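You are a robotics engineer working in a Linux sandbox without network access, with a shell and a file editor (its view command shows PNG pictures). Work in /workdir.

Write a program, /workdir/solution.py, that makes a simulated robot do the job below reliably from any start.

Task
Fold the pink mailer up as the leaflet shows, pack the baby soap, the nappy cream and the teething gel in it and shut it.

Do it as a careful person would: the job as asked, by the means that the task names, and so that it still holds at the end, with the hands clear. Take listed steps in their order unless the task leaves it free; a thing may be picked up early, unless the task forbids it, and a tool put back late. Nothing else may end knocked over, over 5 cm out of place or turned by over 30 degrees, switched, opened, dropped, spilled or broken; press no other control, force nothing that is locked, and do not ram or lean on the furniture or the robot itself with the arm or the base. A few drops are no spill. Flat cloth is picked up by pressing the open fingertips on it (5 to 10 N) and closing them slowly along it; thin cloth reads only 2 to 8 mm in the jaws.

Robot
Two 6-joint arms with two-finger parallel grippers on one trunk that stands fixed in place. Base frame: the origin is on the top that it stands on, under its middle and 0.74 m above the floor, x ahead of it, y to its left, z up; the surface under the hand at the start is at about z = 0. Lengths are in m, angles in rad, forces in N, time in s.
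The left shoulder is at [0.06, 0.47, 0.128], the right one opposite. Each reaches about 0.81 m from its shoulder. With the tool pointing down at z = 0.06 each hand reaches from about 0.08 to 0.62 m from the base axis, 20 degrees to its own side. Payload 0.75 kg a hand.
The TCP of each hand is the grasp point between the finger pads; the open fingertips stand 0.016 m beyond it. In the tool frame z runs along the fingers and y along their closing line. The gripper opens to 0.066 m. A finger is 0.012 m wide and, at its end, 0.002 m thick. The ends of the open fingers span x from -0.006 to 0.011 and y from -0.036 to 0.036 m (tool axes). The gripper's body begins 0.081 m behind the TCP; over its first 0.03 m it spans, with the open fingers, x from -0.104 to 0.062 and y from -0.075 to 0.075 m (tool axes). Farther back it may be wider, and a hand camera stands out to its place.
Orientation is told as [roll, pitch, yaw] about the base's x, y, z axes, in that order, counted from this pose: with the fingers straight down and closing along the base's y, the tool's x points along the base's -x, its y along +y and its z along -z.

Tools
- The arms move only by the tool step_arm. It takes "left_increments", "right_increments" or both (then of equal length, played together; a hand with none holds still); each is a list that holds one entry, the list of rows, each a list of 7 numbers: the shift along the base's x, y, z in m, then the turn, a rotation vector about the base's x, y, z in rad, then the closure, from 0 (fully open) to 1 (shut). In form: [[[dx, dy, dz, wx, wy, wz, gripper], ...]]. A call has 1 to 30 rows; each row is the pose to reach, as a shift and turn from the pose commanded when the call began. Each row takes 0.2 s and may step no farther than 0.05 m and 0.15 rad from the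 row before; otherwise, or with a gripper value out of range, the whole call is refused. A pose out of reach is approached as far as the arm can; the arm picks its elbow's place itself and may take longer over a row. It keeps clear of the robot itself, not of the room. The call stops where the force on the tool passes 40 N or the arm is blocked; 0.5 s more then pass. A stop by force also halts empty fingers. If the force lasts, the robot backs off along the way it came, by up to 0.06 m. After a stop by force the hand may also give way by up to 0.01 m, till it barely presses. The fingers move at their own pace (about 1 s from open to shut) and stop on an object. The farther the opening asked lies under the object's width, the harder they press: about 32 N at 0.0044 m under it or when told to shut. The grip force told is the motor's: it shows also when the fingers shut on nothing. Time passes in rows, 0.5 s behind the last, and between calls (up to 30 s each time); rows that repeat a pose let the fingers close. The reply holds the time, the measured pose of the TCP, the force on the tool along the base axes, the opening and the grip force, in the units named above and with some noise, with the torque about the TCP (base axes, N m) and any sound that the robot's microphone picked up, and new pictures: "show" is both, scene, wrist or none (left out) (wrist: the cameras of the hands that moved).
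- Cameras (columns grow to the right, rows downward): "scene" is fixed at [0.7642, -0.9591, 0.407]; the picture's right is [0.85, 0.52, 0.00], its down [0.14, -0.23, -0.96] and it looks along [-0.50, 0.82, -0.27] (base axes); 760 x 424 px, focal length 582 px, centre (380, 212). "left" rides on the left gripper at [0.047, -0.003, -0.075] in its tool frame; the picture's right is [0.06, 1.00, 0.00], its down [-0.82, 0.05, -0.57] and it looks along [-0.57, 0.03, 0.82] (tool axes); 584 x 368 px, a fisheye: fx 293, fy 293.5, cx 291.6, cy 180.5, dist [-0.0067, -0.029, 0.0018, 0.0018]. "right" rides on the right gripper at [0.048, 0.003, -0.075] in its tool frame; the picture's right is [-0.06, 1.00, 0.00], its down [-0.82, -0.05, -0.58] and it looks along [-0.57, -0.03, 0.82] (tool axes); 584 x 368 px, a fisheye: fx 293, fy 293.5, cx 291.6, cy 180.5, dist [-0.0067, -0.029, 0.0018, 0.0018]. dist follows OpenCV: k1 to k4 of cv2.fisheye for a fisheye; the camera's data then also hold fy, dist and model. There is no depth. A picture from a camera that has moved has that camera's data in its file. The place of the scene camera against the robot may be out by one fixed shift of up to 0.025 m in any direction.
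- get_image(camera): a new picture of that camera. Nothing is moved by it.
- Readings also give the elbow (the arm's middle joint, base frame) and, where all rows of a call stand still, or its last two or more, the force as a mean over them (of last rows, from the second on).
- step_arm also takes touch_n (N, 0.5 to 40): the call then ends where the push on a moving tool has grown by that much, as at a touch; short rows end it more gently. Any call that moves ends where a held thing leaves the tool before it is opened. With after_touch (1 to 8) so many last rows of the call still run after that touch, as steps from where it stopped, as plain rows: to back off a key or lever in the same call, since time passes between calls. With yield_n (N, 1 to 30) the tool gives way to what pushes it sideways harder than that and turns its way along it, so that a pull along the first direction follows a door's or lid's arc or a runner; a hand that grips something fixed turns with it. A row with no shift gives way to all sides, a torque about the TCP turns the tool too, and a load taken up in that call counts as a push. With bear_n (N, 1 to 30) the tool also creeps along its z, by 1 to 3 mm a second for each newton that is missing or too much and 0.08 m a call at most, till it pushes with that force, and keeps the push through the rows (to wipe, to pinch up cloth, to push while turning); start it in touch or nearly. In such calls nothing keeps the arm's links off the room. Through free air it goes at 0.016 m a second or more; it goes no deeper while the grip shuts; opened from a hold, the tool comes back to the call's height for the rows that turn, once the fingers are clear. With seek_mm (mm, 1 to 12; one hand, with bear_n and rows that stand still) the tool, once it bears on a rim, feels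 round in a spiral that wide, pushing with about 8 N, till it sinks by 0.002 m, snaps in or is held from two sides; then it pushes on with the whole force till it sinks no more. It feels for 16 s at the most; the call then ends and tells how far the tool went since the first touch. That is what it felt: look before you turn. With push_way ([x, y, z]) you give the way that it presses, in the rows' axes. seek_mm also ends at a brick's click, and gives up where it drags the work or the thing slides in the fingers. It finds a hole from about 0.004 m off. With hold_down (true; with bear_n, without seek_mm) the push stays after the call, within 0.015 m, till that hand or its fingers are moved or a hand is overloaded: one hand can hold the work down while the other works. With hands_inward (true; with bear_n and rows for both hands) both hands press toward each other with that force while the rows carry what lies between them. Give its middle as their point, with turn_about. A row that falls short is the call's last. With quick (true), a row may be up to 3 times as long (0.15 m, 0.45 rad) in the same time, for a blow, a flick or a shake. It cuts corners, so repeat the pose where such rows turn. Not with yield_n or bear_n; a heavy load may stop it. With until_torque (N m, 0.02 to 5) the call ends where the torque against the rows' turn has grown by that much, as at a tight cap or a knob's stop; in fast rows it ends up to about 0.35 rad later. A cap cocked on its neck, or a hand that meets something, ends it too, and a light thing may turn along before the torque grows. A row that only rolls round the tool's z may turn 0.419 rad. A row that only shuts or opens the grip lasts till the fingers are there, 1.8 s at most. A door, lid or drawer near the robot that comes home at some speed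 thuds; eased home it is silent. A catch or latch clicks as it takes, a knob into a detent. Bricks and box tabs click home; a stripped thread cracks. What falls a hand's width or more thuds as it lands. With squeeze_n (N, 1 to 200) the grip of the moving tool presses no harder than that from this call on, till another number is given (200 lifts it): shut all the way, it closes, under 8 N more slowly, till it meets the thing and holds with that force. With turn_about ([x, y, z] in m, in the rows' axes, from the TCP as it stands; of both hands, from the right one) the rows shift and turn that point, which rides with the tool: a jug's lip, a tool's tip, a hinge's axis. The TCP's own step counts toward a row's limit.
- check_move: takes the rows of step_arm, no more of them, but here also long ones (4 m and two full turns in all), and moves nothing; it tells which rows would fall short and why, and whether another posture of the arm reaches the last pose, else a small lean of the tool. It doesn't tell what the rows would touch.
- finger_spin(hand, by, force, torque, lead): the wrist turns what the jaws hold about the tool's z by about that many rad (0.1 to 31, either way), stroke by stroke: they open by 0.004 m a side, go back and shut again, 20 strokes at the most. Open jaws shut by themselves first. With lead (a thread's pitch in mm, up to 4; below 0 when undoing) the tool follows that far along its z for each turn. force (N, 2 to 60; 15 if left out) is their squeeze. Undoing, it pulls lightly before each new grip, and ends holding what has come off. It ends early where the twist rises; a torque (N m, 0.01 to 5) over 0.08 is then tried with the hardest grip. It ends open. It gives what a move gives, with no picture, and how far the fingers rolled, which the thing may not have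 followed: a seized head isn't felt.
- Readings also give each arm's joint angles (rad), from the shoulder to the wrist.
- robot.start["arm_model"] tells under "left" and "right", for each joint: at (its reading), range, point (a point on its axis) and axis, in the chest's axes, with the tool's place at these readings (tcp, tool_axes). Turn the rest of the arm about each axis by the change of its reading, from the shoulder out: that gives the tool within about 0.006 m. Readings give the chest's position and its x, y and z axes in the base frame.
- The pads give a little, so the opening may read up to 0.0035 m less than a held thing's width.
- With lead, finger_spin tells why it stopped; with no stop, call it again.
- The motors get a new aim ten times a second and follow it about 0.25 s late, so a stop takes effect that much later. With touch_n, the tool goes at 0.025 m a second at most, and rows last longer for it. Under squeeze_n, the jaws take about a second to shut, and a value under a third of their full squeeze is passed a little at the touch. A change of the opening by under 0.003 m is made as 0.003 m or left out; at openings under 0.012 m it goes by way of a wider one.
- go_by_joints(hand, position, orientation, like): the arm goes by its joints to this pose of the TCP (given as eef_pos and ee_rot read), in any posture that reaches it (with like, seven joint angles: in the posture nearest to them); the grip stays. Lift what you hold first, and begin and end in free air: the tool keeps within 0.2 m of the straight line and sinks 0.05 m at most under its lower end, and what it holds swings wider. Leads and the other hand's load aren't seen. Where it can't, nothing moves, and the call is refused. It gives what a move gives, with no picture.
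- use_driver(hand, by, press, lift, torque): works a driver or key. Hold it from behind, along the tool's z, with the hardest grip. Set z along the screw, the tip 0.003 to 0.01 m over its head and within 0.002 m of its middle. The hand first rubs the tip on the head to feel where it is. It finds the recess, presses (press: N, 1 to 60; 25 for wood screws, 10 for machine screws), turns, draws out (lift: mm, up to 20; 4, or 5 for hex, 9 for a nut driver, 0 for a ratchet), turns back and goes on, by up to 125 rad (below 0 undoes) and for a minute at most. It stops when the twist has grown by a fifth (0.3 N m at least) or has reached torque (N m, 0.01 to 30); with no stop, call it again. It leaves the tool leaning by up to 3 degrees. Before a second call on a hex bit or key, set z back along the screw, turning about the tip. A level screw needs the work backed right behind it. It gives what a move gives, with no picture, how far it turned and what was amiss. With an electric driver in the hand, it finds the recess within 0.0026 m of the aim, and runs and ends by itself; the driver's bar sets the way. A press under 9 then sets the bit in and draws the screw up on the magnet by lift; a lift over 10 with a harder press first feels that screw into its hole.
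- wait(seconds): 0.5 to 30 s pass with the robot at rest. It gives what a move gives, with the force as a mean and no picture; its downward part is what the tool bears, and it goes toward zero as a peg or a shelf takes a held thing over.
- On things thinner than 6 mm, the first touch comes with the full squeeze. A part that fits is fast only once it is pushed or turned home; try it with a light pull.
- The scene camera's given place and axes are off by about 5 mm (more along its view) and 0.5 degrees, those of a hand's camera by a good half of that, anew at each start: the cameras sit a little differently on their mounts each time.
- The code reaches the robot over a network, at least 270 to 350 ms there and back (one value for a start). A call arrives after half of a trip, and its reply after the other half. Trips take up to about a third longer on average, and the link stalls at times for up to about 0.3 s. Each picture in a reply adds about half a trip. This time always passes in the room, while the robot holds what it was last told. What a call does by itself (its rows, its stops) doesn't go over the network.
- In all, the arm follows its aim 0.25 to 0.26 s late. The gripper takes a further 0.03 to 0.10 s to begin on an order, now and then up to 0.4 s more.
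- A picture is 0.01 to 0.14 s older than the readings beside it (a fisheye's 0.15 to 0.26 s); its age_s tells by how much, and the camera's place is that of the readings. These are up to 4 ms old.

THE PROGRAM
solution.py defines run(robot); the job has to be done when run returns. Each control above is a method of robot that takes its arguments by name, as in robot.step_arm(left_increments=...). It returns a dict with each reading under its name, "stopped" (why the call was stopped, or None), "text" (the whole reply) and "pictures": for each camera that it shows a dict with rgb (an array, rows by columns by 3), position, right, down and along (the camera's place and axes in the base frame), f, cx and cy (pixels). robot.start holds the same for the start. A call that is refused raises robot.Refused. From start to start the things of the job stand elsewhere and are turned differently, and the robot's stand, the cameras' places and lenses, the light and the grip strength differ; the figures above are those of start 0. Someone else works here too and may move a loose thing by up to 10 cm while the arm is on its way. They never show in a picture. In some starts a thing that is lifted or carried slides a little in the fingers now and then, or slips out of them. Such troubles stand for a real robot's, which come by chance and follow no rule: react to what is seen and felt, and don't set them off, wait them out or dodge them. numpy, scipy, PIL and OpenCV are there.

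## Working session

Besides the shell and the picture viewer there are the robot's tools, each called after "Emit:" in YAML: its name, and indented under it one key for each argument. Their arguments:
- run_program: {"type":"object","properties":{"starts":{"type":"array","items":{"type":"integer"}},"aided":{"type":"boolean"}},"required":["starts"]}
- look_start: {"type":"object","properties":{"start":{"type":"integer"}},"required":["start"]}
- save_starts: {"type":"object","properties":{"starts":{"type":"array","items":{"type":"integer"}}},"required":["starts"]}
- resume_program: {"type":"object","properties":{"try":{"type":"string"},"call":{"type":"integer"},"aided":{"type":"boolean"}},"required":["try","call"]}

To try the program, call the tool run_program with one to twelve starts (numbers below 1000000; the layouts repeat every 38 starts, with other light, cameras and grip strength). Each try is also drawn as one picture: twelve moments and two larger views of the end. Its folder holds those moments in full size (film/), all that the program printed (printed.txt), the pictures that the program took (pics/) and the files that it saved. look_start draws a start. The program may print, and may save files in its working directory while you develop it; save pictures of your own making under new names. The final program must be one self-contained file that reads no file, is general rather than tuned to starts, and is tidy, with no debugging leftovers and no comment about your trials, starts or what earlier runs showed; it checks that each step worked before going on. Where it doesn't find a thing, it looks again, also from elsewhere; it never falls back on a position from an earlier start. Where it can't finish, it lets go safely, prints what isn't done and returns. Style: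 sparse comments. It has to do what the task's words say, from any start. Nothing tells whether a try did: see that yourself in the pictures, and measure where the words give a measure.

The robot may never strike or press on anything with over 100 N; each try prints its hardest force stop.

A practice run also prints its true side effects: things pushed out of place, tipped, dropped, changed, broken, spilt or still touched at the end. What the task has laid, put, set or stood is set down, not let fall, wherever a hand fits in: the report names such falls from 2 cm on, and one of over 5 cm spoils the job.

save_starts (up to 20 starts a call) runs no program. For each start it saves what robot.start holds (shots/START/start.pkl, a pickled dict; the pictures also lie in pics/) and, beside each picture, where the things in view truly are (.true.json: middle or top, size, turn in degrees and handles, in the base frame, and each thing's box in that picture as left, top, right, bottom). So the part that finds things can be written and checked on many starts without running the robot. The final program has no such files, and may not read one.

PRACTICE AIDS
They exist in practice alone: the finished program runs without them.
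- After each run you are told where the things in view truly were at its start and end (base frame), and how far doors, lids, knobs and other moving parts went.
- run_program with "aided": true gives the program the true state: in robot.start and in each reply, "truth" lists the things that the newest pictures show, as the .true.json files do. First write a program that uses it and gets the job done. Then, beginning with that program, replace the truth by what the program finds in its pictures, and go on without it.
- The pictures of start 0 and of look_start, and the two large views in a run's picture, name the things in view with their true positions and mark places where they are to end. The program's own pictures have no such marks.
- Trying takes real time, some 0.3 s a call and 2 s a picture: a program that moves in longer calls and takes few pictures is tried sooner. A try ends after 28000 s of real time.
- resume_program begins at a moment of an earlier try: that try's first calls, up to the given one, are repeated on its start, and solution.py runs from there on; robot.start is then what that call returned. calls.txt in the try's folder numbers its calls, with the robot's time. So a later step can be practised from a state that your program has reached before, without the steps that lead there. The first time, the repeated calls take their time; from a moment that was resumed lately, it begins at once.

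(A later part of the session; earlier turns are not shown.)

View /tmp/m0.png

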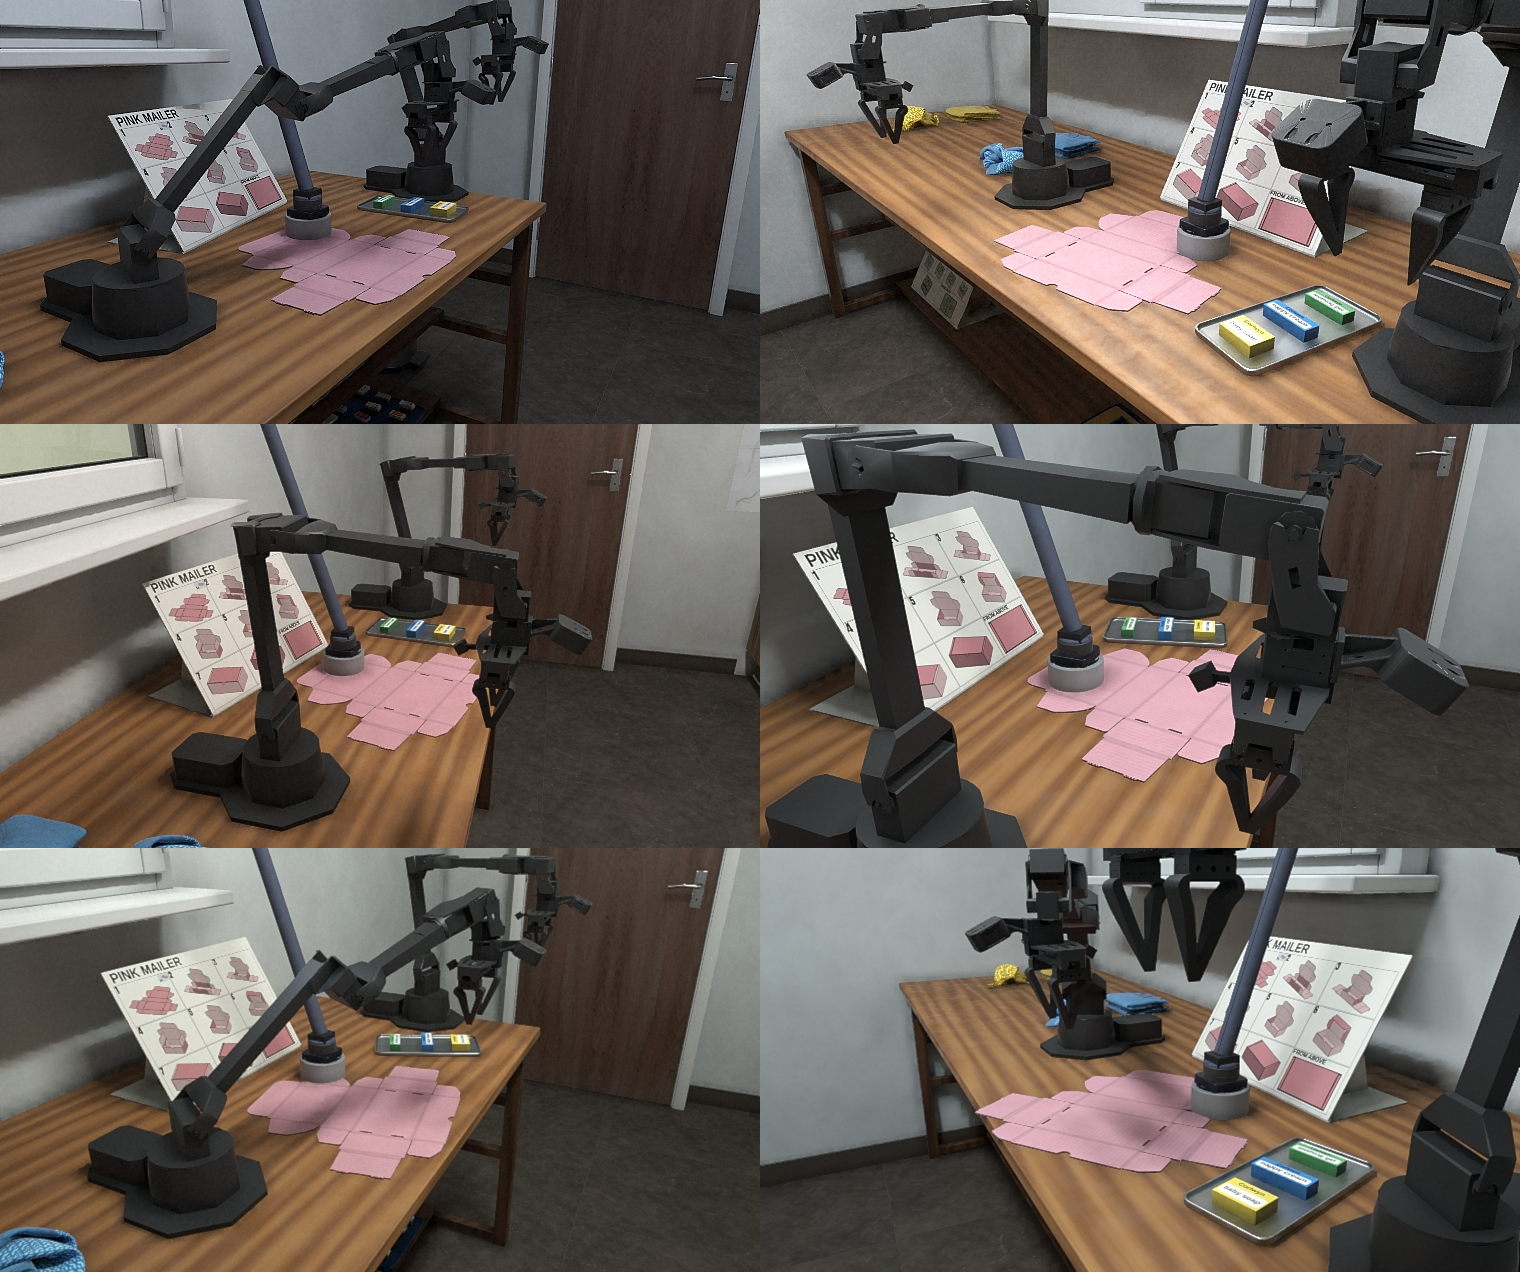

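```bash
cd /workdir && python3 -c "
import pickle,json,numpy as np
T={}
for i in [15,27,12,26]:
    T={}
    for c in ['scene','left','right']:
        for t in json.load(open(f'shots/{i}/pics/000_{c}.true.json'))['things']:
            T[t['name']]=t
    print(i,len(T),list(T))
N=set()
for i in range(38):
    s=pickle.load(open(f'shots/{i}/start.pkl','rb'))
    print(i,s['pictures']['scene']['position'],s['pictures']['scene']['along'],s['pictures']['scene']['f'],s['left_eef_pos'],s['right_eef_pos'],s['arm_model']['left']['point'][0],s['chest position'])
    for c in ['scene','left','right']:
        for t in json.load(open(f'shots/{i}/pics/000_{c}.true.json'))['things']:
            N.add(t['name'])
print(N)
"
```

```text
15 12 ['pink mailer', 'baby soap', 'pink mailer inside', 'nappy cream', 'teething gel', 'pink mailer left inner wall', 'pink mailer left front ear', 'pink mailer left wall top', 'gift tray', 'pink mailer left outer wall', 'pink mailer right inner wall', 'pink mailer left back ear']
27 13 ['pink mailer', 'baby soap', 'pink mailer inside', 'nappy cream', 'teething gel', 'pink mailer left inner wall', 'pink mailer left wall top', 'pink mailer left front ear', 'pink mailer right inner wall', 'gift tray', 'pink mailer left outer wall', 'pink mailer right wall top', 'pink mailer right front ear']
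12 12 ['pink mailer', 'baby soap', 'pink mailer inside', 'nappy cream', 'teething gel', 'pink mailer left inner wall', 'pink mailer left front ear', 'pink mailer left wall top', 'gift tray', 'pink mailer left outer wall', 'pink mailer right inner wall', 'pink mailer right wall top']
26 16 ['pink mailer', 'baby soap', 'pink mailer inside', 'nappy cream', 'teething gel', 'pink mailer right front ear', 'pink mailer right outer wall', 'pink mailer right wall top', 'pink mailer front wall', 'pink mailer right inner wall', 'pink mailer right back ear', 'pink mailer back wall', 'pink mailer left front ear', 'pink mailer left outer wall', 'pink mailer right lid wing', 'pink mailer lid']
0 [ 0.7642 -0.9591  0.407 ] [-0.5022  0.8212 -0.271 ] 582.5 [0.2684, 0.4004, 0.2833] [0.2889, 0.0056, 0.2046] [0.06, 0.47, -0.048] [0.0, 0.0001, 0.1281]
1 [0.7669 0.672  0.472 ] [-0.6123 -0.7074 -0.3531] 582.5 [0.3253, 0.4774, 0.26] [0.3956, -0.4698, 0.2036] [0.06, 0.47, -0.048] [0.0001, -0.0, 0.128]
2 [ 0.4459 -1.1974  0.6055] [-0.2531  0.8912 -0.3764] 582.5 [0.3114, 0.3994, 0.2505] [0.3953, -0.469, 0.2034] [0.06, 0.47, -0.048] [-0.0001, 0.0001, 0.1281]
3 [ 0.4433 -0.8521  0.4856] [-0.3249  0.8662 -0.3798] 582.5 [0.3499, 0.4614, 0.2406] [0.3955, -0.4697, 0.2034] [0.06, 0.47, -0.048] [0.0001, -0.0, 0.1281]
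4 [ 0.6521 -1.0046  0.5373] [-0.4147  0.828  -0.3773] 582.5 [0.3626, 0.4295, 0.2348] [0.3524, -0.0216, 0.2043] [0.06, 0.47, -0.048] [0.0001, -0.0002, 0.1281]
5 [0.5589 0.7785 0.395 ] [-0.4343 -0.8498 -0.2985] 582.5 [0.3256, 0.3819, 0.33] [0.2891, 0.0061, 0.2047] [0.06, 0.47, -0.048] [-0.0001, 0.0, 0.1281]
6 [0.7219 0.6683 0.4429] [-0.5703 -0.7407 -0.3551] 582.5 [0.3759, 0.4217, 0.2966] [0.3956, -0.4705, 0.2034] [0.06, 0.47, -0.048] [0.0001, -0.0001, 0.128]
7 [0.5103 0.7505 0.4693] [-0.3957 -0.799  -0.4528] 582.5 [0.3259, 0.3518, 0.2985] [0.3954, -0.4695, 0.2032] [0.06, 0.47, -0.048] [-0.0001, 0.0, 0.128]
8 [0.7808 0.6506 0.4261] [-0.6488 -0.6877 -0.3258] 582.5 [0.3773, 0.4669, 0.3049] [0.2886, 0.0014, 0.2047] [0.06, 0.47, -0.048] [-0.0001, 0.0001, 0.128]
9 [0.9085 0.501  0.5035] [-0.7728 -0.5    -0.3909] 580.3 [0.316, 0.4838, 0.2593] [0.3955, -0.4692, 0.2034] [0.06, 0.47, -0.048] [0.0, 0.0001, 0.1282]
10 [0.4351 0.7528 0.5086] [-0.3141 -0.8138 -0.4889] 582.5 [0.2824, 0.3504, 0.2795] [0.3955, -0.4707, 0.2034] [0.06, 0.47, -0.048] [-0.0001, -0.0001, 0.128]
11 [1.0862 0.5925 0.6702] [-0.7144 -0.5303 -0.4564] 582.5 [0.3008, 0.3449, 0.3383] [0.3953, -0.4691, 0.2031] [0.06, 0.47, -0.048] [0.0001, -0.0, 0.128]
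12 [0.4423 0.8132 0.3524] [-0.2827 -0.9168 -0.2822] 582.5 [0.3755, 0.3937, 0.293] [0.3954, -0.4691, 0.2032] [0.06, 0.47, -0.048] [0.0001, -0.0001, 0.1279]
13 [0.55   1.1236 0.5506] [-0.3149 -0.8734 -0.3715] 582.5 [0.3239, 0.4272, 0.2955] [0.2886, 0.015, 0.2044] [0.06, 0.47, -0.048] [0.0002, -0.0001, 0.1281]
14 [0.7812 0.6256 0.541 ] [-0.6573 -0.6168 -0.4331] 582.5 [0.3196, 0.4812, 0.2682] [0.3956, -0.4695, 0.2034] [0.06, 0.47, -0.048] [0.0, -0.0001, 0.1279]
15 [ 1.1321 -1.2679  0.7346] [-0.547   0.7576 -0.3562] 582.5 [0.3392, 0.4345, 0.2334] [0.3954, -0.47, 0.2029] [0.06, 0.47, -0.048] [-0.0001, -0.0, 0.1281]
16 [0.6375 0.6613 0.4098] [-0.5304 -0.7702 -0.3541] 582.5 [0.289, 0.3029, 0.3252] [0.3954, -0.4693, 0.2034] [0.06, 0.47, -0.048] [0.0002, 0.0, 0.128]
17 [0.4122 0.7821 0.4251] [-0.3141 -0.8762 -0.3656] 582.5 [0.3161, 0.3289, 0.2292] [0.3954, -0.4696, 0.2031] [0.06, 0.47, -0.048] [0.0001, 0.0002, 0.128]
18 [ 0.7135 -0.7642  0.3236] [-0.5728  0.7979 -0.1878] 582.5 [0.2796, 0.3108, 0.3157] [0.3954, -0.4696, 0.2035] [0.06, 0.47, -0.048] [-0.0, -0.0, 0.1281]
19 [ 0.7881 -0.379   0.4446] [-0.6876  0.5754 -0.4428] 527.8 [0.3198, 0.4867, 0.2423] [0.2889, 0.0056, 0.2048] [0.06, 0.47, -0.048] [-0.0001, -0.0001, 0.1279]
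20 [0.8331 0.5354 0.4556] [-0.7183 -0.6005 -0.3513] 582.5 [0.3031, 0.4166, 0.324] [0.3955, -0.4703, 0.2037] [0.06, 0.47, -0.048] [0.0002, 0.0, 0.1279]
21 [0.6918 0.7072 0.3589] [-0.5446 -0.7864 -0.2917] 582.5 [0.3786, 0.4059, 0.2886] [0.2894, 0.0136, 0.2077] [0.06, 0.47, -0.048] [0.0001, 0.0, 0.1281]
22 [0.8398 0.9538 0.4999] [-0.5665 -0.7694 -0.2953] 582.5 [0.3426, 0.374, 0.2965] [0.3957, -0.4704, 0.2034] [0.06, 0.47, -0.048] [-0.0, 0.0001, 0.1278]
23 [ 0.6698 -0.6634  0.3167] [-0.5859  0.7775 -0.2283] 582.5 [0.2921, 0.2997, 0.336] [0.2886, 0.0156, 0.2005] [0.06, 0.47, -0.048] [0.0, 0.0001, 0.128]
24 [0.7429 0.9591 0.5948] [-0.4626 -0.7977 -0.3868] 582.5 [0.2974, 0.3545, 0.3002] [0.3957, -0.4711, 0.2032] [0.06, 0.47, -0.048] [0.0, -0.0002, 0.128]
25 [0.8227 0.5282 0.4183] [-0.7341 -0.5796 -0.3538] 582.5 [0.3489, 0.3953, 0.286] [0.2887, 0.0131, 0.2047] [0.06, 0.47, -0.048] [-0.0, -0.0, 0.128]
26 [0.5976 0.7056 0.365 ] [-0.4831 -0.8167 -0.3157] 582.5 [0.3827, 0.3614, 0.2411] [0.2883, -0.0158, 0.2053] [0.06, 0.47, -0.048] [-0.0, 0.0001, 0.128]
27 [0.4743 0.8378 0.3471] [-0.3486 -0.8977 -0.2694] 582.5 [0.3459, 0.4267, 0.3055] [0.3955, -0.4712, 0.2032] [0.06, 0.47, -0.048] [0.0, 0.0001, 0.1281]
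28 [ 0.4668 -0.8818  0.3479] [-0.3403  0.9119 -0.2293] 582.5 [0.3561, 0.4629, 0.2464] [0.395, -0.4703, 0.2031] [0.06, 0.47, -0.048] [-0.0002, -0.0, 0.1279]
29 [0.4085 0.0299 1.0657] [-0.2663  0.0192 -0.9637] 499.5 [0.3842, 0.4171, 0.2276] [0.3955, -0.4704, 0.2034] [0.06, 0.47, -0.048] [-0.0, 0.0001, 0.1281]
30 [ 0.4721 -0.8767  0.3779] [-0.3368  0.9    -0.2766] 582.5 [0.3756, 0.456, 0.2929] [0.3955, -0.4706, 0.2034] [0.06, 0.47, -0.048] [-0.0001, -0.0, 0.1281]
31 [0.7788 0.5212 0.4776] [-0.6589 -0.6456 -0.3861] 582.5 [0.3368, 0.3674, 0.2896] [0.3956, -0.4691, 0.2032] [0.06, 0.47, -0.048] [-0.0001, 0.0, 0.1279]
32 [0.2886 0.8191 0.4796] [-0.1392 -0.9018 -0.4091] 582.5 [0.2942, 0.4153, 0.3153] [0.2885, 0.0142, 0.2042] [0.06, 0.47, -0.048] [0.0, 0.0, 0.1279]
33 [0.6098 0.8143 0.3924] [-0.4446 -0.8432 -0.3024] 582.5 [0.3641, 0.4778, 0.2763] [0.3956, -0.4705, 0.2034] [0.06, 0.47, -0.048] [-0.0, -0.0002, 0.128]
34 [0.7736 0.5311 0.4382] [-0.6793 -0.6346 -0.3686] 582.5 [0.2894, 0.3502, 0.3257] [0.3956, -0.4703, 0.2033] [0.06, 0.47, -0.048] [-0.0001, 0.0002, 0.128]
35 [ 0.9669 -0.7548  0.4297] [-0.6594  0.6993 -0.2761] 582.5 [0.3059, 0.3944, 0.3334] [0.289, 0.0057, 0.2048] [0.06, 0.47, -0.048] [-0.0001, -0.0, 0.1281]
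36 [ 0.415  -1.2179  0.5492] [-0.22    0.9092 -0.3535] 582.5 [0.3397, 0.4787, 0.3168] [0.3954, -0.4703, 0.2034] [0.06, 0.47, -0.048] [-0.0001, -0.0001, 0.1278]
37 [0.9547 0.8911 0.6428] [-0.5889 -0.7028 -0.3992] 582.5 [0.3349, 0.4474, 0.3282] [0.3956, -0.4704, 0.2035] [0.06, 0.47, -0.048] [0.0001, 0.0001, 0.128]
{'pink mailer right wall top', 'gift tray', 'pink mailer right inner wall', 'pink mailer left lid wing', 'pink mailer lid', 'pink mailer right front ear', 'pink mailer right lid wing', 'pink mailer right back ear', 'pink mailer inside', 'baby soap', 'nappy cream', 'pink mailer back wall', 'teething gel', 'pink mailer', 'pink mailer left wall top', 'pink mailer left inner wall', 'pink mailer left front ear', 'pink mailer right outer wall', 'pink mailer left back ear', 'pink mailer left outer wall', 'pink mailer front wall'}
```

```bash
cd /workdir && python3 -c "
from PIL import Image
W=Image.new('RGB',(1520,848*2))
W.paste(Image.open('shots/29/pics/000_scene.png').resize((1520,848),Image.LANCZOS),(0,0))
W.paste(Image.open('shots/19/pics/000_scene.png').resize((1520,848),Image.LANCZOS),(0,848))
W.save('/tmp/a.png')
"; cat shots/29/pics/000_scene.true.json
```

```text
{"time_s": 0.0, "things": [{"name": "pink mailer", "centre": [0.204, -0.08, 0.002], "size": [0.196, 0.113, 0.003], "yaw": 58.0, "tilt": 0, "foot_top_z": [0.0, 0.003], "box": [264, 211, 370, 302]}, {"name": "baby soap", "centre": [0.191, 0.268, 0.014], "size": [0.066, 0.044, 0.02], "yaw": 75.0, "tilt": 0, "foot_top_z": [0.004, 0.024], "box": [463, 224, 498, 251]}, {"name": "pink mailer inside", "top": [0.2, -0.078, 0.003], "size": [0.152, 0.086], "yaw": 58.0}, {"name": "nappy cream", "centre": [0.112, 0.289, 0.014], "size": [0.085, 0.028, 0.02], "yaw": 75.0, "tilt": 0, "foot_top_z": [0.004, 0.024], "box":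 [465, 190, 507, 212]}, {"name": "teething gel", "centre": [0.034, 0.309, 0.013], "size": [0.075, 0.026, 0.018], "yaw": 75.0, "tilt": 0, "foot_top_z": [0.004, 0.022], "box": [472, 157, 509, 177]}, {"name": "pink mailer left front ear", "centre": [0.212, -0.227, 0.002], "handles": [[0.198, -0.242, 0.002]], "moves": "turns", "axis": [-0.84, 0.54, 0.0], "pivot": [0.227, -0.207, 0.002], "now": -0.0, "shut_open": [90.0, 0.0], "box": [233, 248, 264, 282]}, {"name": "gift tray", "centre": [0.112, 0.289, 0.006], "size": [0.13, 0.26, 0.011], "yaw": 75.0, "tilt": 0, "foot_top_z": [0.0, 0.011], "box": [447, 143, 521, 265]}, {"name": "pink mailer right inner wall", "centre": [0.309, 0.086, 0.002], "handles": [[0.321, 0.104, 0.002]], "moves": "turns", "axis": [0.84, -0.54, 0.0], "pivot": [0.293, 0.06, 0.002], "now": 0.0, "shut_open": [90.0, 0.0], "box": [374, 271, 422, 329]}, {"name": "pink mailer front wall", "centre": [0.277, -0.127, 0.002], "moves": "turns", "axis": [-0.54, -0.84, 0.0], "pivot": [0.251, -0.11, 0.002], "now": 0.0, "shut_open": [90.0, 0.0], "box": [249, 258, 343, 328]}, {"name": "pink mailer left inner wall", "centre": [0.099, -0.246, 0.002], "handles": [[0.087, -0.265, 0.002]], "moves": "turns", "axis": [-0.84, 0.54, 0.0], "pivot": [0.115, -0.22, 0.002], "now": 0.0, "shut_open": [90.0, 0.0], "box": [215, 187, 264, 240]}, {"name": "pink mailer left wall top", "centre": [0.116, -0.218, 0.002], "moves": "turns", "axis": [-0.84, 0.54, 0.0], "pivot": [0.118, -0.215, 0.002], "now": 0.0, "shut_open": [90.0, 0.0], "box": [237, 199, 266, 242]}, {"name": "pink mailer right wall top", "centre": [0.291, 0.057, 0.002], "moves": "turns", "axis": [0.84, -0.54, 0.0], "pivot": [0.289, 0.054, 0.002], "now": 0.0, "shut_open": [90.0, 0.0], "box": [371, 269, 398, 316]}, {"name": "pink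 mailer left outer wall", "centre": [0.135, -0.189, 0.002], "moves": "turns", "axis": [-0.84, 0.54, 0.0], "pivot": [0.151, -0.163, 0.002], "now": -0.0, "shut_open": [90.0, 0.0], "box": [239, 198, 291, 257]}]}
```

View /tmp/a.png

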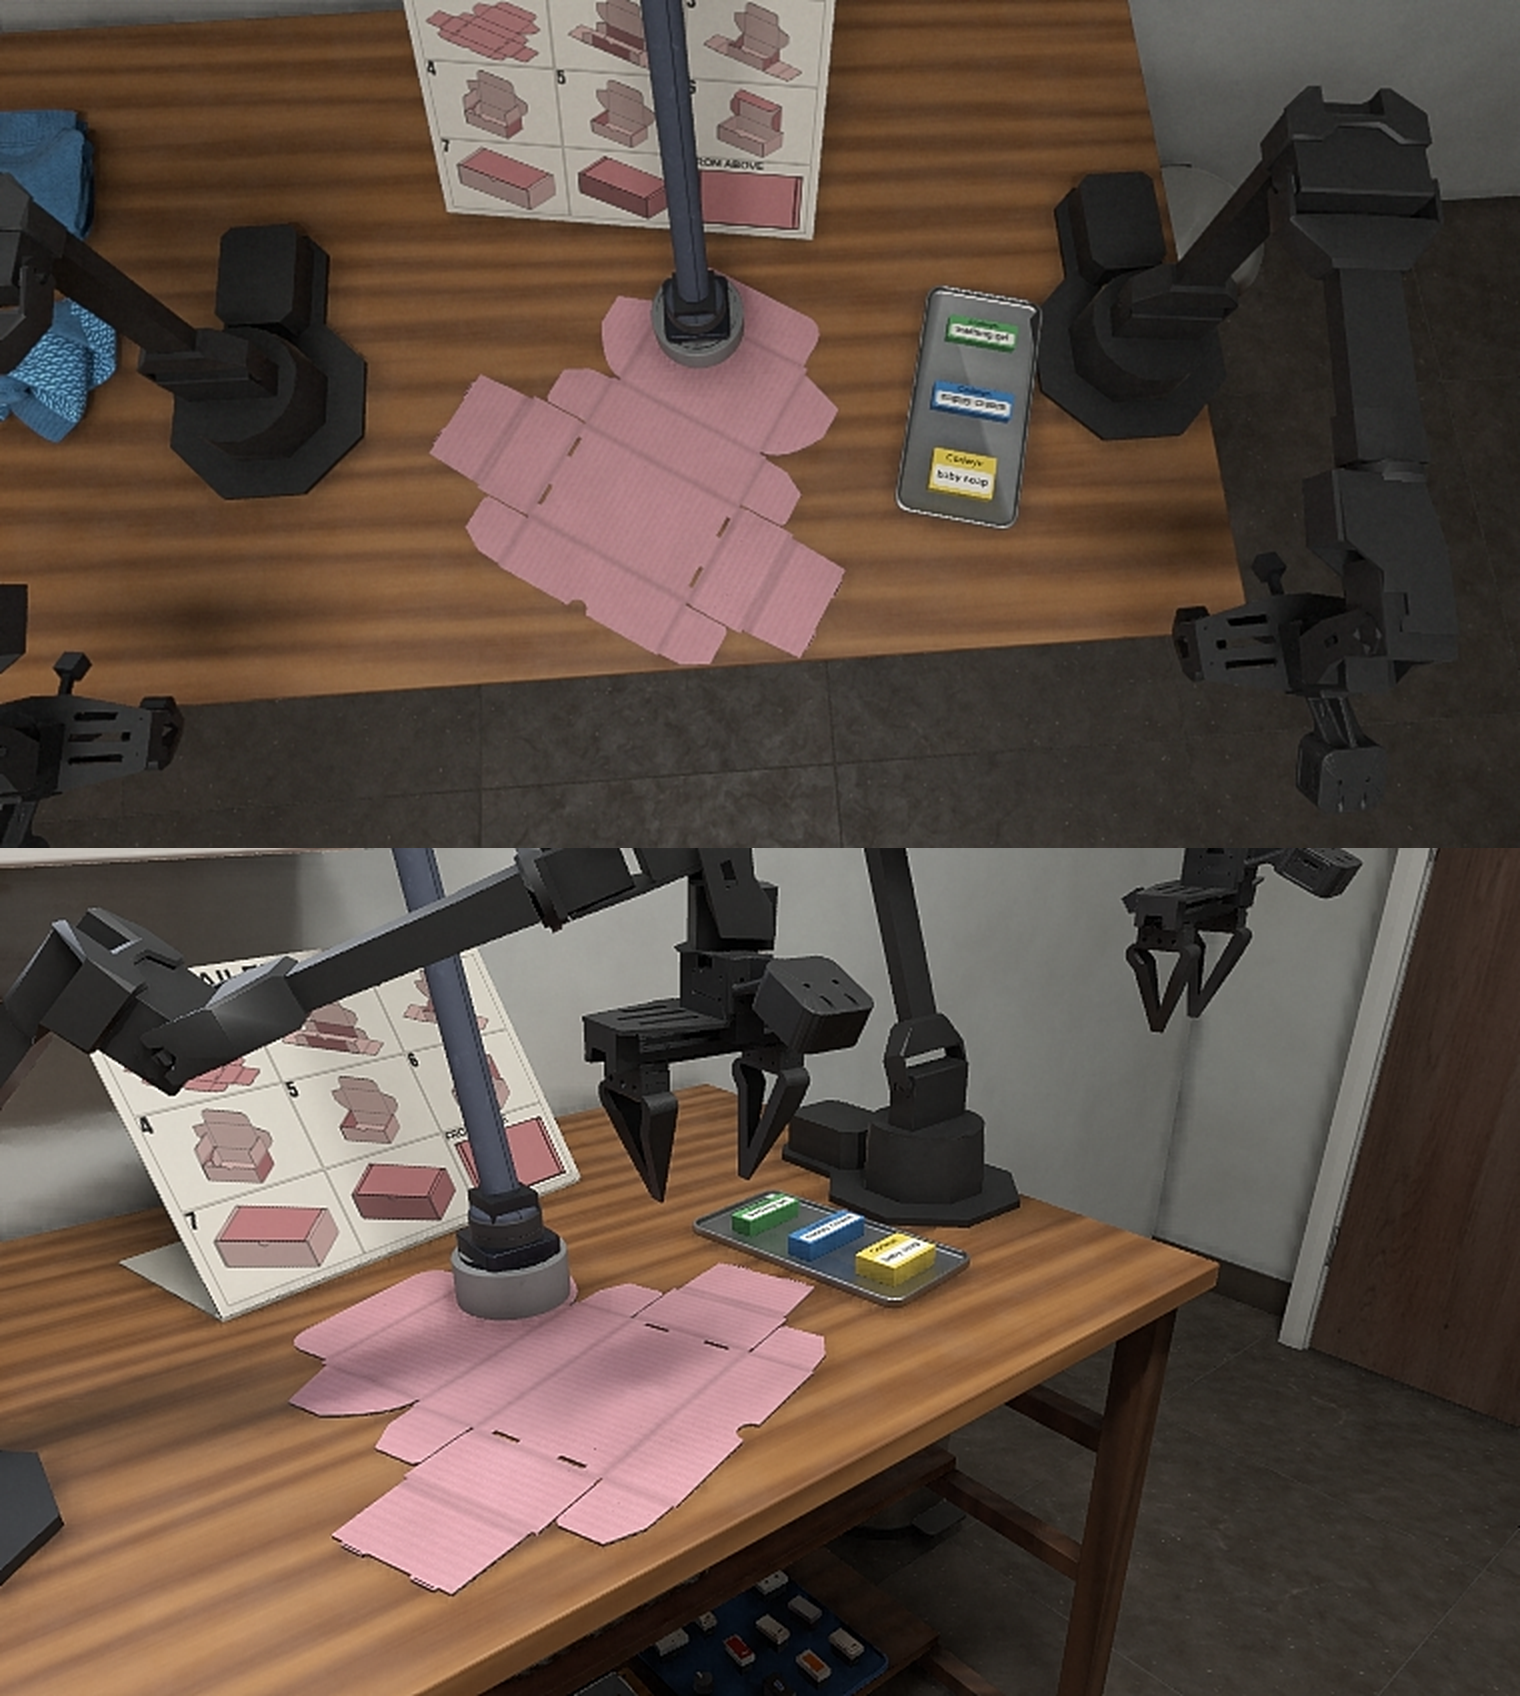

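```bash
mkdir -p /workdir/dev && cd /workdir && cat > solution.py <<'EOF'
import os, sys, json, time
import numpy as np
from scipy.spatial.transform import Rotation as Rot
R0 = np.diag([-1.0, 1.0, -1.0])
def rpy(r,p,y): return Rot.from_euler('xyz',[r,p,y]).as_matrix()@R0
class B:
    def __init__(s, robot):
        s.r=robot; s.last=robot.start
        s.p={h:np.array(s.last[h+'_eef_pos']) for h in ('left','right')}
        s.R={h:rpy(*s.last[h+'_ee_rot']) for h in ('left','right')}
        s.g={h:0.0 for h in ('left','right')}
    def go(s,h,p,R=None,g=None,v=0.04,**k):
        p=np.array(p,float); R=s.R[h] if R is None else R; g=s.g[h] if g is None else g
        d=p-s.p[h]; w=Rot.from_matrix(R@s.R[h].T).as_rotvec()
        n=int(max(np.linalg.norm(d)/v,np.linalg.norm(w)/0.14))+1
        rows=[list(d*(i+1)/n)+list(w*(i+1)/n)+[g] for i in range(n)]
        o=s.r.step_arm(**{h+'_increments':[rows]},**k)
        s.p[h]=p;s.R[h]=R;s.g[h]=g;s.last=o
        print(h,'cmd',p.round(4),'got',o[h+'_eef_pos'],o[h+'_ee_rot'],o[h+'_contact_force'],o[h+'_joint angles'],o['stopped'],o['clock'])
        return o
def run(robot):
    print(os.getcwd(), os.listdir('.'), sys.version, os.path.exists('/workdir/dev'), [m for m in dir(robot) if not m.startswith('_')])
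    print(robot.start.get('truth'))
    b=B(robot)
    o=b.go('right',[0.22,-0.1,0.25],rpy(0,0,0))
    print(o['text']); print(o.keys())
    b.go('right',[0.2,-0.1,0.22],rpy(0,0.6,0),show='wrist')
    print(b.last.get('truth'))
    b.go('right',[0.15,-0.15,0.25],rpy(0,0,1.57))
    b.go('right',[0.05,-0.15,0.25],rpy(0,0,2.9),show='wrist')
    b.go('right',[-0.05,-0.15,0.25],rpy(0,-0.3,2.9),show='both')
    b.go('right',[-0.1,-0.15,0.2],rpy(0,-0.4,2.9),show='both')
    b.go('right',[0.05,-0.2,0.2],rpy(0,0,1.8))
    b.go('right',[0.02,-0.14,0.04],rpy(0,-0.7,1.8),show='both')
    print(b.last.get('truth'))
    b.go('right',[0.22,-0.3,0.1],rpy(0,-0.3,1.57),g=1,show='both')
EOF
```

```text
(no output)
```

Emit:
run_program:
  starts: [19]
  aided: true

```text
start 19: the program ran to its end; ended at 21 s after 9 calls; force stops 0; side effects: none; picture: runs/003_start19/film.png
truly, at the start (base frame, m): pink mailer middle [0.192, -0.014, 0.002], turned 110.0 degrees; baby soap middle [0.185, 0.296, 0.014], turned 98.0 degrees; pink mailer inside top [0.189, -0.015, 0.003], turned 110.0 degrees; nappy cream middle [0.104, 0.284, 0.014], turned 98.0 degrees; teething gel middle [0.025, 0.273, 0.013], turned 98.0 degrees; pink mailer front wall middle [0.274, 0.016, 0.002], turned to 0.0 degrees (shut 90.0, open 0.0); pink mailer left front ear middle [0.314, -0.097, 0.002], turned to -0.0 degrees (shut 90.0, open 0.0); pink mailer right front ear middle [0.232, 0.128, 0.002], turned to -0.0 degrees (shut 90.0, open 0.0); pink mailer left outer wall middle [0.237, -0.135, 0.002], turned to -0.0 degrees (shut 90.0, open 0.0); pink mailer left wall top middle [0.248, -0.167, 0.002], turned to 0.0 degrees (shut 90.0, open 0.0); pink mailer right outer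 wall middle [0.148, 0.107, 0.002], turned to -0.0 degrees (shut 90.0, open 0.0); pink mailer back wall middle [0.111, -0.044, 0.002], turned to -0.0 degrees (shut 90.0, open 0.0); pink mailer left inner wall middle [0.26, -0.198, 0.002], turned to 0.0 degrees (shut 90.0, open 0.0); pink mailer right wall top middle [0.137, 0.139, 0.002], turned to 0.0 degrees (shut 90.0, open 0.0); pink mailer left back ear middle [0.153, -0.156, 0.002], turned to 0.0 degrees (shut 90.0, open 0.0); pink mailer right back ear middle [0.071, 0.069, 0.002], turned to 0.0 degrees (shut 90.0, open 0.0)
truly, at the end (base frame, m): pink mailer middle [0.192, -0.014, 0.002], turned 110.0 degrees; baby soap middle [0.185, 0.296, 0.014], turned 98.0 degrees; pink mailer inside top [0.189, -0.015, 0.003], turned 110.0 degrees; nappy cream middle [0.104, 0.284, 0.014], turned 98.0 degrees; teething gel middle [0.025, 0.273, 0.013], turned 98.0 degrees; pink mailer left inner wall middle [0.26, -0.198, 0.002], turned to 0.0 degrees (shut 90.0, open 0.0); pink mailer left wall top middle [0.248, -0.167, 0.002], turned to 0.0 degrees (shut 90.0, open 0.0); pink mailer left back ear middle [0.153, -0.156, 0.002], turned to 0.0 degrees (shut 90.0, open 0.0); pink mailer left outer wall middle [0.237, -0.135, 0.002], turned to -0.0 degrees (shut 90.0, open 0.0); pink mailer left lid wing middle [0.067, -0.176, 0.002], turned to 0.0 degrees (shut 90.0, open 0.0); pink mailer left front ear middle [0.314, -0.097, 0.002], turned to -0.0 degrees (shut 90.0, open 0.0); pink mailer back wall middle [0.111, -0.044, 0.002], turned to -0.0 degrees (shut 90.0, open 0.0); pink mailer lid middle [0.03, -0.073, 0.002], turned to -0.0 degrees (shut 90.0, open 0.0); pink mailer front wall middle [0.274, 0.016, 0.002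], turned to 0.0 degrees (shut 90.0, open 0.0); pink mailer tuck flap middle [-0.046, -0.101, 0.002], turned to -0.0 degrees (shut 90.0, open 0.0); gift tray middle [0.104, 0.284, 0.006], turned 98.0 degrees
truly, parts that move: pink mailer front wall turns from 90 (shut) to 0 (open) degrees: 0 at the start, 0 to 0 on the way, 0 at the end; pink mailer left front ear turns from 90 (shut) to 0 (open) degrees: -0 at the start, -0 to -0 on the way, -0 at the end; pink mailer right front ear turns from 90 (shut) to 0 (open) degrees: -0 at the start, -0 to -0 on the way, -0 at the end; pink mailer left outer wall turns from 90 (shut) to 0 (open) degrees: -0 at the start, -0 to -0 on the way, -0 at the end; pink mailer left wall top turns from 90 (shut) to 0 (open) degrees: 0 at the start, 0 to 0 on the way, 0 at the end; pink mailer right outer wall turns from 90 (shut) to 0 (open) degrees: -0 at the start, -0 to -0 on the way, -0 at the end; pink mailer back wall turns from 90 (shut) to 0 (open) degrees: -0 at the start, -0 to -0 on the way, -0 at the end; pink mailer left inner wall turns from 90 (shut) to 0 (open) degrees: 0 at the start, 0 to 0 on the way, 0 at the end
lt': 0, 'foot_top_z': [0.004, 0.022]}, {'name': 'pink mailer left lid wing', 'centre': [0.067, -0.176, 0.002], 'handles': [[0.064, -0.2, 0.002]], 'moves': 'turns', 'axis': [-0.94, -0.34, 0.0], 'pivot': [0.062, -0.154, 0.002], 'now': 0.0, 'shut_open': [90.0, 0.0]}, {'name': 'pink mailer lid', 'centre': [0.03, -0.073, 0.002], 'moves': 'turns', 'axis': [-0.34, 0.94, 0.0], 'pivot': [0.082, -0.054, 0.002], 'now': -0.0, 'shut_open': [90.0, 0.0]}, {'name': 'pink mailer tuck flap', 'centre': [-0.046, -0.101, 0.002], 'handles': [[-0.064, -0.108, 0.002]], 'moves': 'turns', 'axis': [-0.34, 0.94, 0.0], 'pivot': [-0.021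, -0.092, 0.002], 'now': -0.0, 'shut_open': [90.0, 0.0]}, {'name': 'pink mailer left back ear', 'centre': [0.153, -0.156, 0.002], 'handles': [[0.163, -0.173, 0.002]], 'moves': 'turns', 'axis': [-0.94, -0.34, 0.0], 'pivot': [0.142, -0.133, 0.002], 'now': 0.0, 'shut_open': [90.0, 0.0]}, {'name': 'pink mailer back wall', 'centre': [0.111, -0.044, 0.002], 'moves': 'turns', 'axis': [-0.34, 0.94, 0.0], 'pivot': [0.139, -0.033, 0.002], 'now': -0.0, 'shut_open': [90.0, 0.0]}, {'name': 'pink mailer right lid wing', 'centre': [-0.008, 0.03, 0.002], 'handles': [[-0.026, 0.046, 0.002]], 'moves': 'turns', 'axis': [0.94, 0.34, 0.0], 'pivot': [0.002, 0.009, 0.002], 'now': 0.0, 'shut_open': [90.0, 0.0]}, {'name': 'pink mailer left outer wall', 'centre': [0.237, -0.135, 0.002], 'moves': 'turns', 'axis': [-0.94, -0.34, 0.0], 'pivot': [0.226, -0.106, 0.002], 'now': -0.0, 'shut_open': [90.0, 0.0]}, {'name': 'pink mailer right back ear', 'centre': [0.071, 0.069, 0.002], 'handles': [[0.068, 0.089, 0.002]], 'moves': 'turns', 'axis': [0.94, 0.34, 0.0], 'pivot': [0.078, 0.045, 0.002], 'now': 0.0, 'shut_open': [90.0, 0.0]}, {'name': 'pink mailer left wall top', 'centre': [0.248, -0.167, 0.002], 'moves': 'turns', 'axis': [-0.94, -0.34, 0.0], 'pivot': [0.247, -0.164, 0.002], 'now': 0.0, 'shut_open': [90.0, 0.0]}, {'name': 'pink mailer left inner wall', 'centre': [0.26, -0.198, 0.002], 'handles': [[0.267, -0.219, 0.002]], 'moves': 'turns', 'axis': [-0.94, -0.34, 0.0], 'pivot': [0.249, -0.17, 0.002], 'now': 0.0, 'shut_open': [90.0, 0.0]}, {'name': 'pink mailer right outer wall', 'centre': [0.148, 0.107, 0.002], 'moves': 'turns', 'axis': [0.94, 0.34, 0.0], 'pivot': [0.159, 0.078, 0.002], 'now': -0.0, 'shut_open': [90.0, 0.0]}]
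right cmd [ 0.22 -0.3   0.1 ] got [0.2176, -0.3067, 0.1103] [0.03, -0.277, 1.566] [-0.7, -1.5, -0.8] [0.588, -0.456, 0.0, 2.442, 0.284, 1.04, -1.112] None 20.5
```

```bash
cd /workdir; ls -R runs/003_start19; cut -c1-600 runs/003_start19/printed.txt; cat runs/003_start19/calls.txt | cut -c1-300
```

```text
runs/003_start19:
calls.txt
film
film.png
pics
printed.txt
solution.py

runs/003_start19/film:
00_0s.png
01_7s.png
02_7s.png
03_11s.png
04_11s.png
05_13s.png
06_13s.png
07_18s.png
08_18s.png
09_21s.png
10_21s.png
11_21s.png

runs/003_start19/pics:
000_left.json
000_left.png
000_right.json
000_right.png
000_scene.json
000_scene.png
002_right.json
002_right.png
005_right.json
005_right.png
006_right.json
006_right.png
006_scene.json
006_scene.png
007_right.json
007_right.png
007_scene.json
007_scene.png
009_right.json
009_right.png
009_scene.json
009_scene.png
010_right.json
010_right.png
010_scene.json
010_scene.png
/workdir/runs/003_start19 ['.link', 'solution.py', 'printed.txt', 'pics'] 3.13.15 (main, Aug  5 2026, 12:25:43) [GCC 15.3.0] True ['Refused', 'start']
[{'name': 'pink mailer', 'centre': [0.192, -0.014, 0.002], 'size': [0.196, 0.113, 0.003], 'yaw': 110.0, 'tilt': 0, 'foot_top_z': [0.0, 0.003]}, {'name': 'baby soap', 'centre': [0.185, 0.296, 0.014], 'size': [0.066, 0.044, 0.02], 'yaw': 98.0, 'tilt': 0, 'foot_top_z': [0.004, 0.024]}, {'name': 'pink mailer inside', 'top': [0.189, -0.015, 0.003], 'size': [0.152, 0.086], 'yaw': 110.0}, {'name': 'nappy cream', 'centre': [0.104, 0.284, 0.014], 'size': [0.085, 0.028, 0.02], 'yaw': 98.0, 'tilt': 0, 'foot_top_z': [0.004, 0.024]}, {'name': 'teething gel', 'centre': [0.025, 0.273, 0.013], 'size': [0.075,
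right cmd [ 0.22 -0.1   0.25] got [0.2219, -0.0977, 0.2492] [-0.005, 0.002, 0.0] [1.1, 2.5, 2.2] [1.161, 0.169, 0.0, 1.285, 0.0, 1.693, 1.161] None 1.5
clock: 1.5
left_eef_pos: [0.3198, 0.4868, 0.2424]
left_ee_rot: [0.002, 0.012, 0.0]
left_contact_force: [-1.0, -0.2, -1.0]
left_torque: [0.01, -0.05, 0.0]
left_finger_gap: 0.0659
left_gripper_force: 0.0
left_joint angles: [-0.063, -0.318, 0.0, 1.852, -0.003, 1.62, -0.063]
left_elbow: [0.023, 0.4679, 0.4319]
right_eef_pos: [0.2219, -0.0977, 0.2492]
right_ee_rot: [-0.005, 0.002, 0.0]
right_contact_force: [1.1, 2.5, 2.2]
right_torque: [-0.07, 0.07, 0.01]
right_finger_gap: 0.0659
right_gripper_force: 0.0
right_joint angles: [1.161, 0.169, 0.0, 1.285, 0.0, 1.693, 1.161]
right_elbow: [0.1039, -0.37, 0.4141]
right joints allow a turn about the tool's z of: [1.745, -4.189]
chest position: [-0.0001, -0.0001, 0.1279]
chest axes: [[1.0, 0.0, 0.0], [0.0, 1.0, 0.0], [0.0, 0.0, 1.0]]
dict_keys(['stopped', 'text', 'clock', 'left_eef_pos', 'left_ee_rot', 'left_contact_force', 'left_torque', 'left_finger_gap', 'left_gripper_force', 'left_joint angles', 'left_elbow', 'right_eef_pos', 'right_ee_rot', 'right_contact_force', 'right_torque', 'right_finger_gap', 'right_gripper_force', 'right_joint angles', 'right_elbow', "right joints allow a turn about the tool's z of", 'chest position', 'chest axes', 'truth', 'pictures'])
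right cmd [ 0.2  -0.1   0.22] got [0.2006, -0.1006, 0.2281] [0.016, 0.579, -0.009] [0.6, 0.4, 0.9] [0.97, 0.29, 0.0, 1.292, 0.504, 1.859, 1.054] None 3.4
[{'name': 'pink mailer', 'centre': [0.192, -0.014, 0.002], 'size': [0.196, 0.113, 0.003], 'yaw': 110.0, 'tilt': 0, 'foot_top_z': [0.0, 0.003]}, {'name': 'baby soap', 'centre': [0.185, 0.296, 0.014], 'size': [0.066, 0.044, 0.02], 'yaw': 98.0, 'tilt': 0, 'foot_top_z': [0.004, 0.024]}, {'name': 'pink mailer inside', 'top': [0.189, -0.015, 0.003], 'size': [0.152, 0.086], 'yaw': 110.0}, {'name': 'nappy cream', 'centre': [0.104, 0.284, 0.014], 'size': [0.085, 0.028, 0.02], 'yaw': 98.0, 'tilt': 0, 'foot_top_z': [0.004, 0.024]}, {'name': 'teething gel', 'centre': [0.025, 0.273, 0.013], 'size': [0.075,
right cmd [ 0.15 -0.15  0.25] got [0.151, -0.149, 0.2536] [0.031, 0.014, 1.564] [1.5, 2.2, 2.0] [1.279, -0.068, 0.0, 1.566, 0.026, 1.667, -0.283] None 6.8
right cmd [ 0.05 -0.15  0.25] got [0.0506, -0.1498, 0.2546] [0.044, -0.003, 2.892] [0.5, 1.9, -0.5] [1.59, -0.099, 0.0, 1.599, 0.016, 1.684, -1.3] None 9.6
right cmd [-0.05 -0.15  0.25] got [-0.0507, -0.1496, 0.2536] [0.04, -0.295, 2.896] [-0.2, 2.6, 1.6] [1.737, -0.134, 0.0, 1.669, 0.284, 1.527, -1.166] None 11.3
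right cmd [-0.1  -0.15  0.2 ] got [-0.0998, -0.1505, 0.2101] [0.026, -0.4, 2.899] [-0.3, -0.5, 0.1] [1.836, -0.133, 0.0, 1.834, 0.377, 1.281, -1.148] None 12.9
right cmd [ 0.05 -0.2   0.2 ] got [0.0497, -0.2008, 0.206] [0.026, 0.005, 1.805] [0.1, -0.5, -0.5] [1.59, -0.284, 0.0, 1.946, 0.024, 1.492, -0.216] None 15.8
right cmd [ 0.02 -0.14  0.04] got [0.0199, -0.1434, 0.0565] [0.012, -0.676, 1.82] [0.4, 1.0, 1.0] [1.604, -0.182, 0.0, 2.585, 1.086, 0.166, -1.251] None 17.9
[{'name': 'pink mailer', 'centre': [0.192, -0.014, 0.002], 'size': [0.196, 0.113, 0.003], 'yaw': 110.0, 'tilt': 0, 'foot_top_z': [0.0, 0.003]}, {'name': 'baby soap', 'centre': [0.185, 0.296, 0.014], 'size': [0.066, 0.044, 0.02], 'yaw': 98.0, 'tilt': 0, 'foot_top_z': [0.004, 0.024]}, {'name': 'pink mailer inside', 'top': [0.189, -0.015, 0.003], 'size': [0.152, 0.086], 'yaw': 110.0}, {'name': 'nappy cream', 'centre': [0.104, 0.284, 0.014], 'size': [0.085, 0.028, 0.02], 'yaw': 98.0, 'tilt': 0, 'foot_top_z': [0.004, 0.024]}, {'name': 'teething gel', 'centre': [0.025, 0.273, 0.013], 'size': [0.075,
right cmd [ 0.22 -0.3   0.1 ] got [0.2176, -0.3067, 0.1103] [0.03, -0.277, 1.566] [-0.7, -1.5, -0.8] [0.588, -0.456, 0.0, 2.442, 0.284, 1.04, -1.112] None 20.5
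1 1.5 s step_arm
2 3.4 s step_arm
3 6.8 s step_arm
4 9.6 s step_arm
5 11.3 s step_arm
6 12.9 s step_arm
7 15.8 s step_arm
8 17.9 s step_arm
9 20.5 s step_arm
```

```bash
cd /workdir && cat > dev/mont.py <<'EOF'
import sys
from PIL import Image, ImageDraw
# usage: mont.py out cols scale files...
out,cols,sc=sys.argv[1],int(sys.argv[2]),float(sys.argv[3]); fs=sys.argv[4:]
ims=[]
for f in fs:
    crop=None
    if '@' in f:
        f,c=f.split('@'); crop=tuple(int(x) for x in c.split(','))
    im=Image.open(f).convert('RGB')
    if crop: im=im.crop(crop)
    im=im.resize((int(im.width*sc),int(im.height*sc)),Image.LANCZOS)
    ImageDraw.Draw(im).text((3,3),f.split('/')[-1],fill=(0,255,0))
    ims.append(im)
w=max(i.width for i in ims);h=max(i.height for i in ims)
W=Image.new('RGB',(w*cols,h*((len(ims)+cols-1)//cols)))
for k,i in enumerate(ims): W.paste(i,((k%cols)*w,(k//cols)*h))
W.save(out)
EOF
P=runs/003_start19/pics; python3 dev/mont.py /tmp/a.png 2 1.3 $P/002_right.png $P/005_right.png $P/006_right.png $P/007_right.png $P/009_right.png $P/010_right.png
```

```text
(no output)
```

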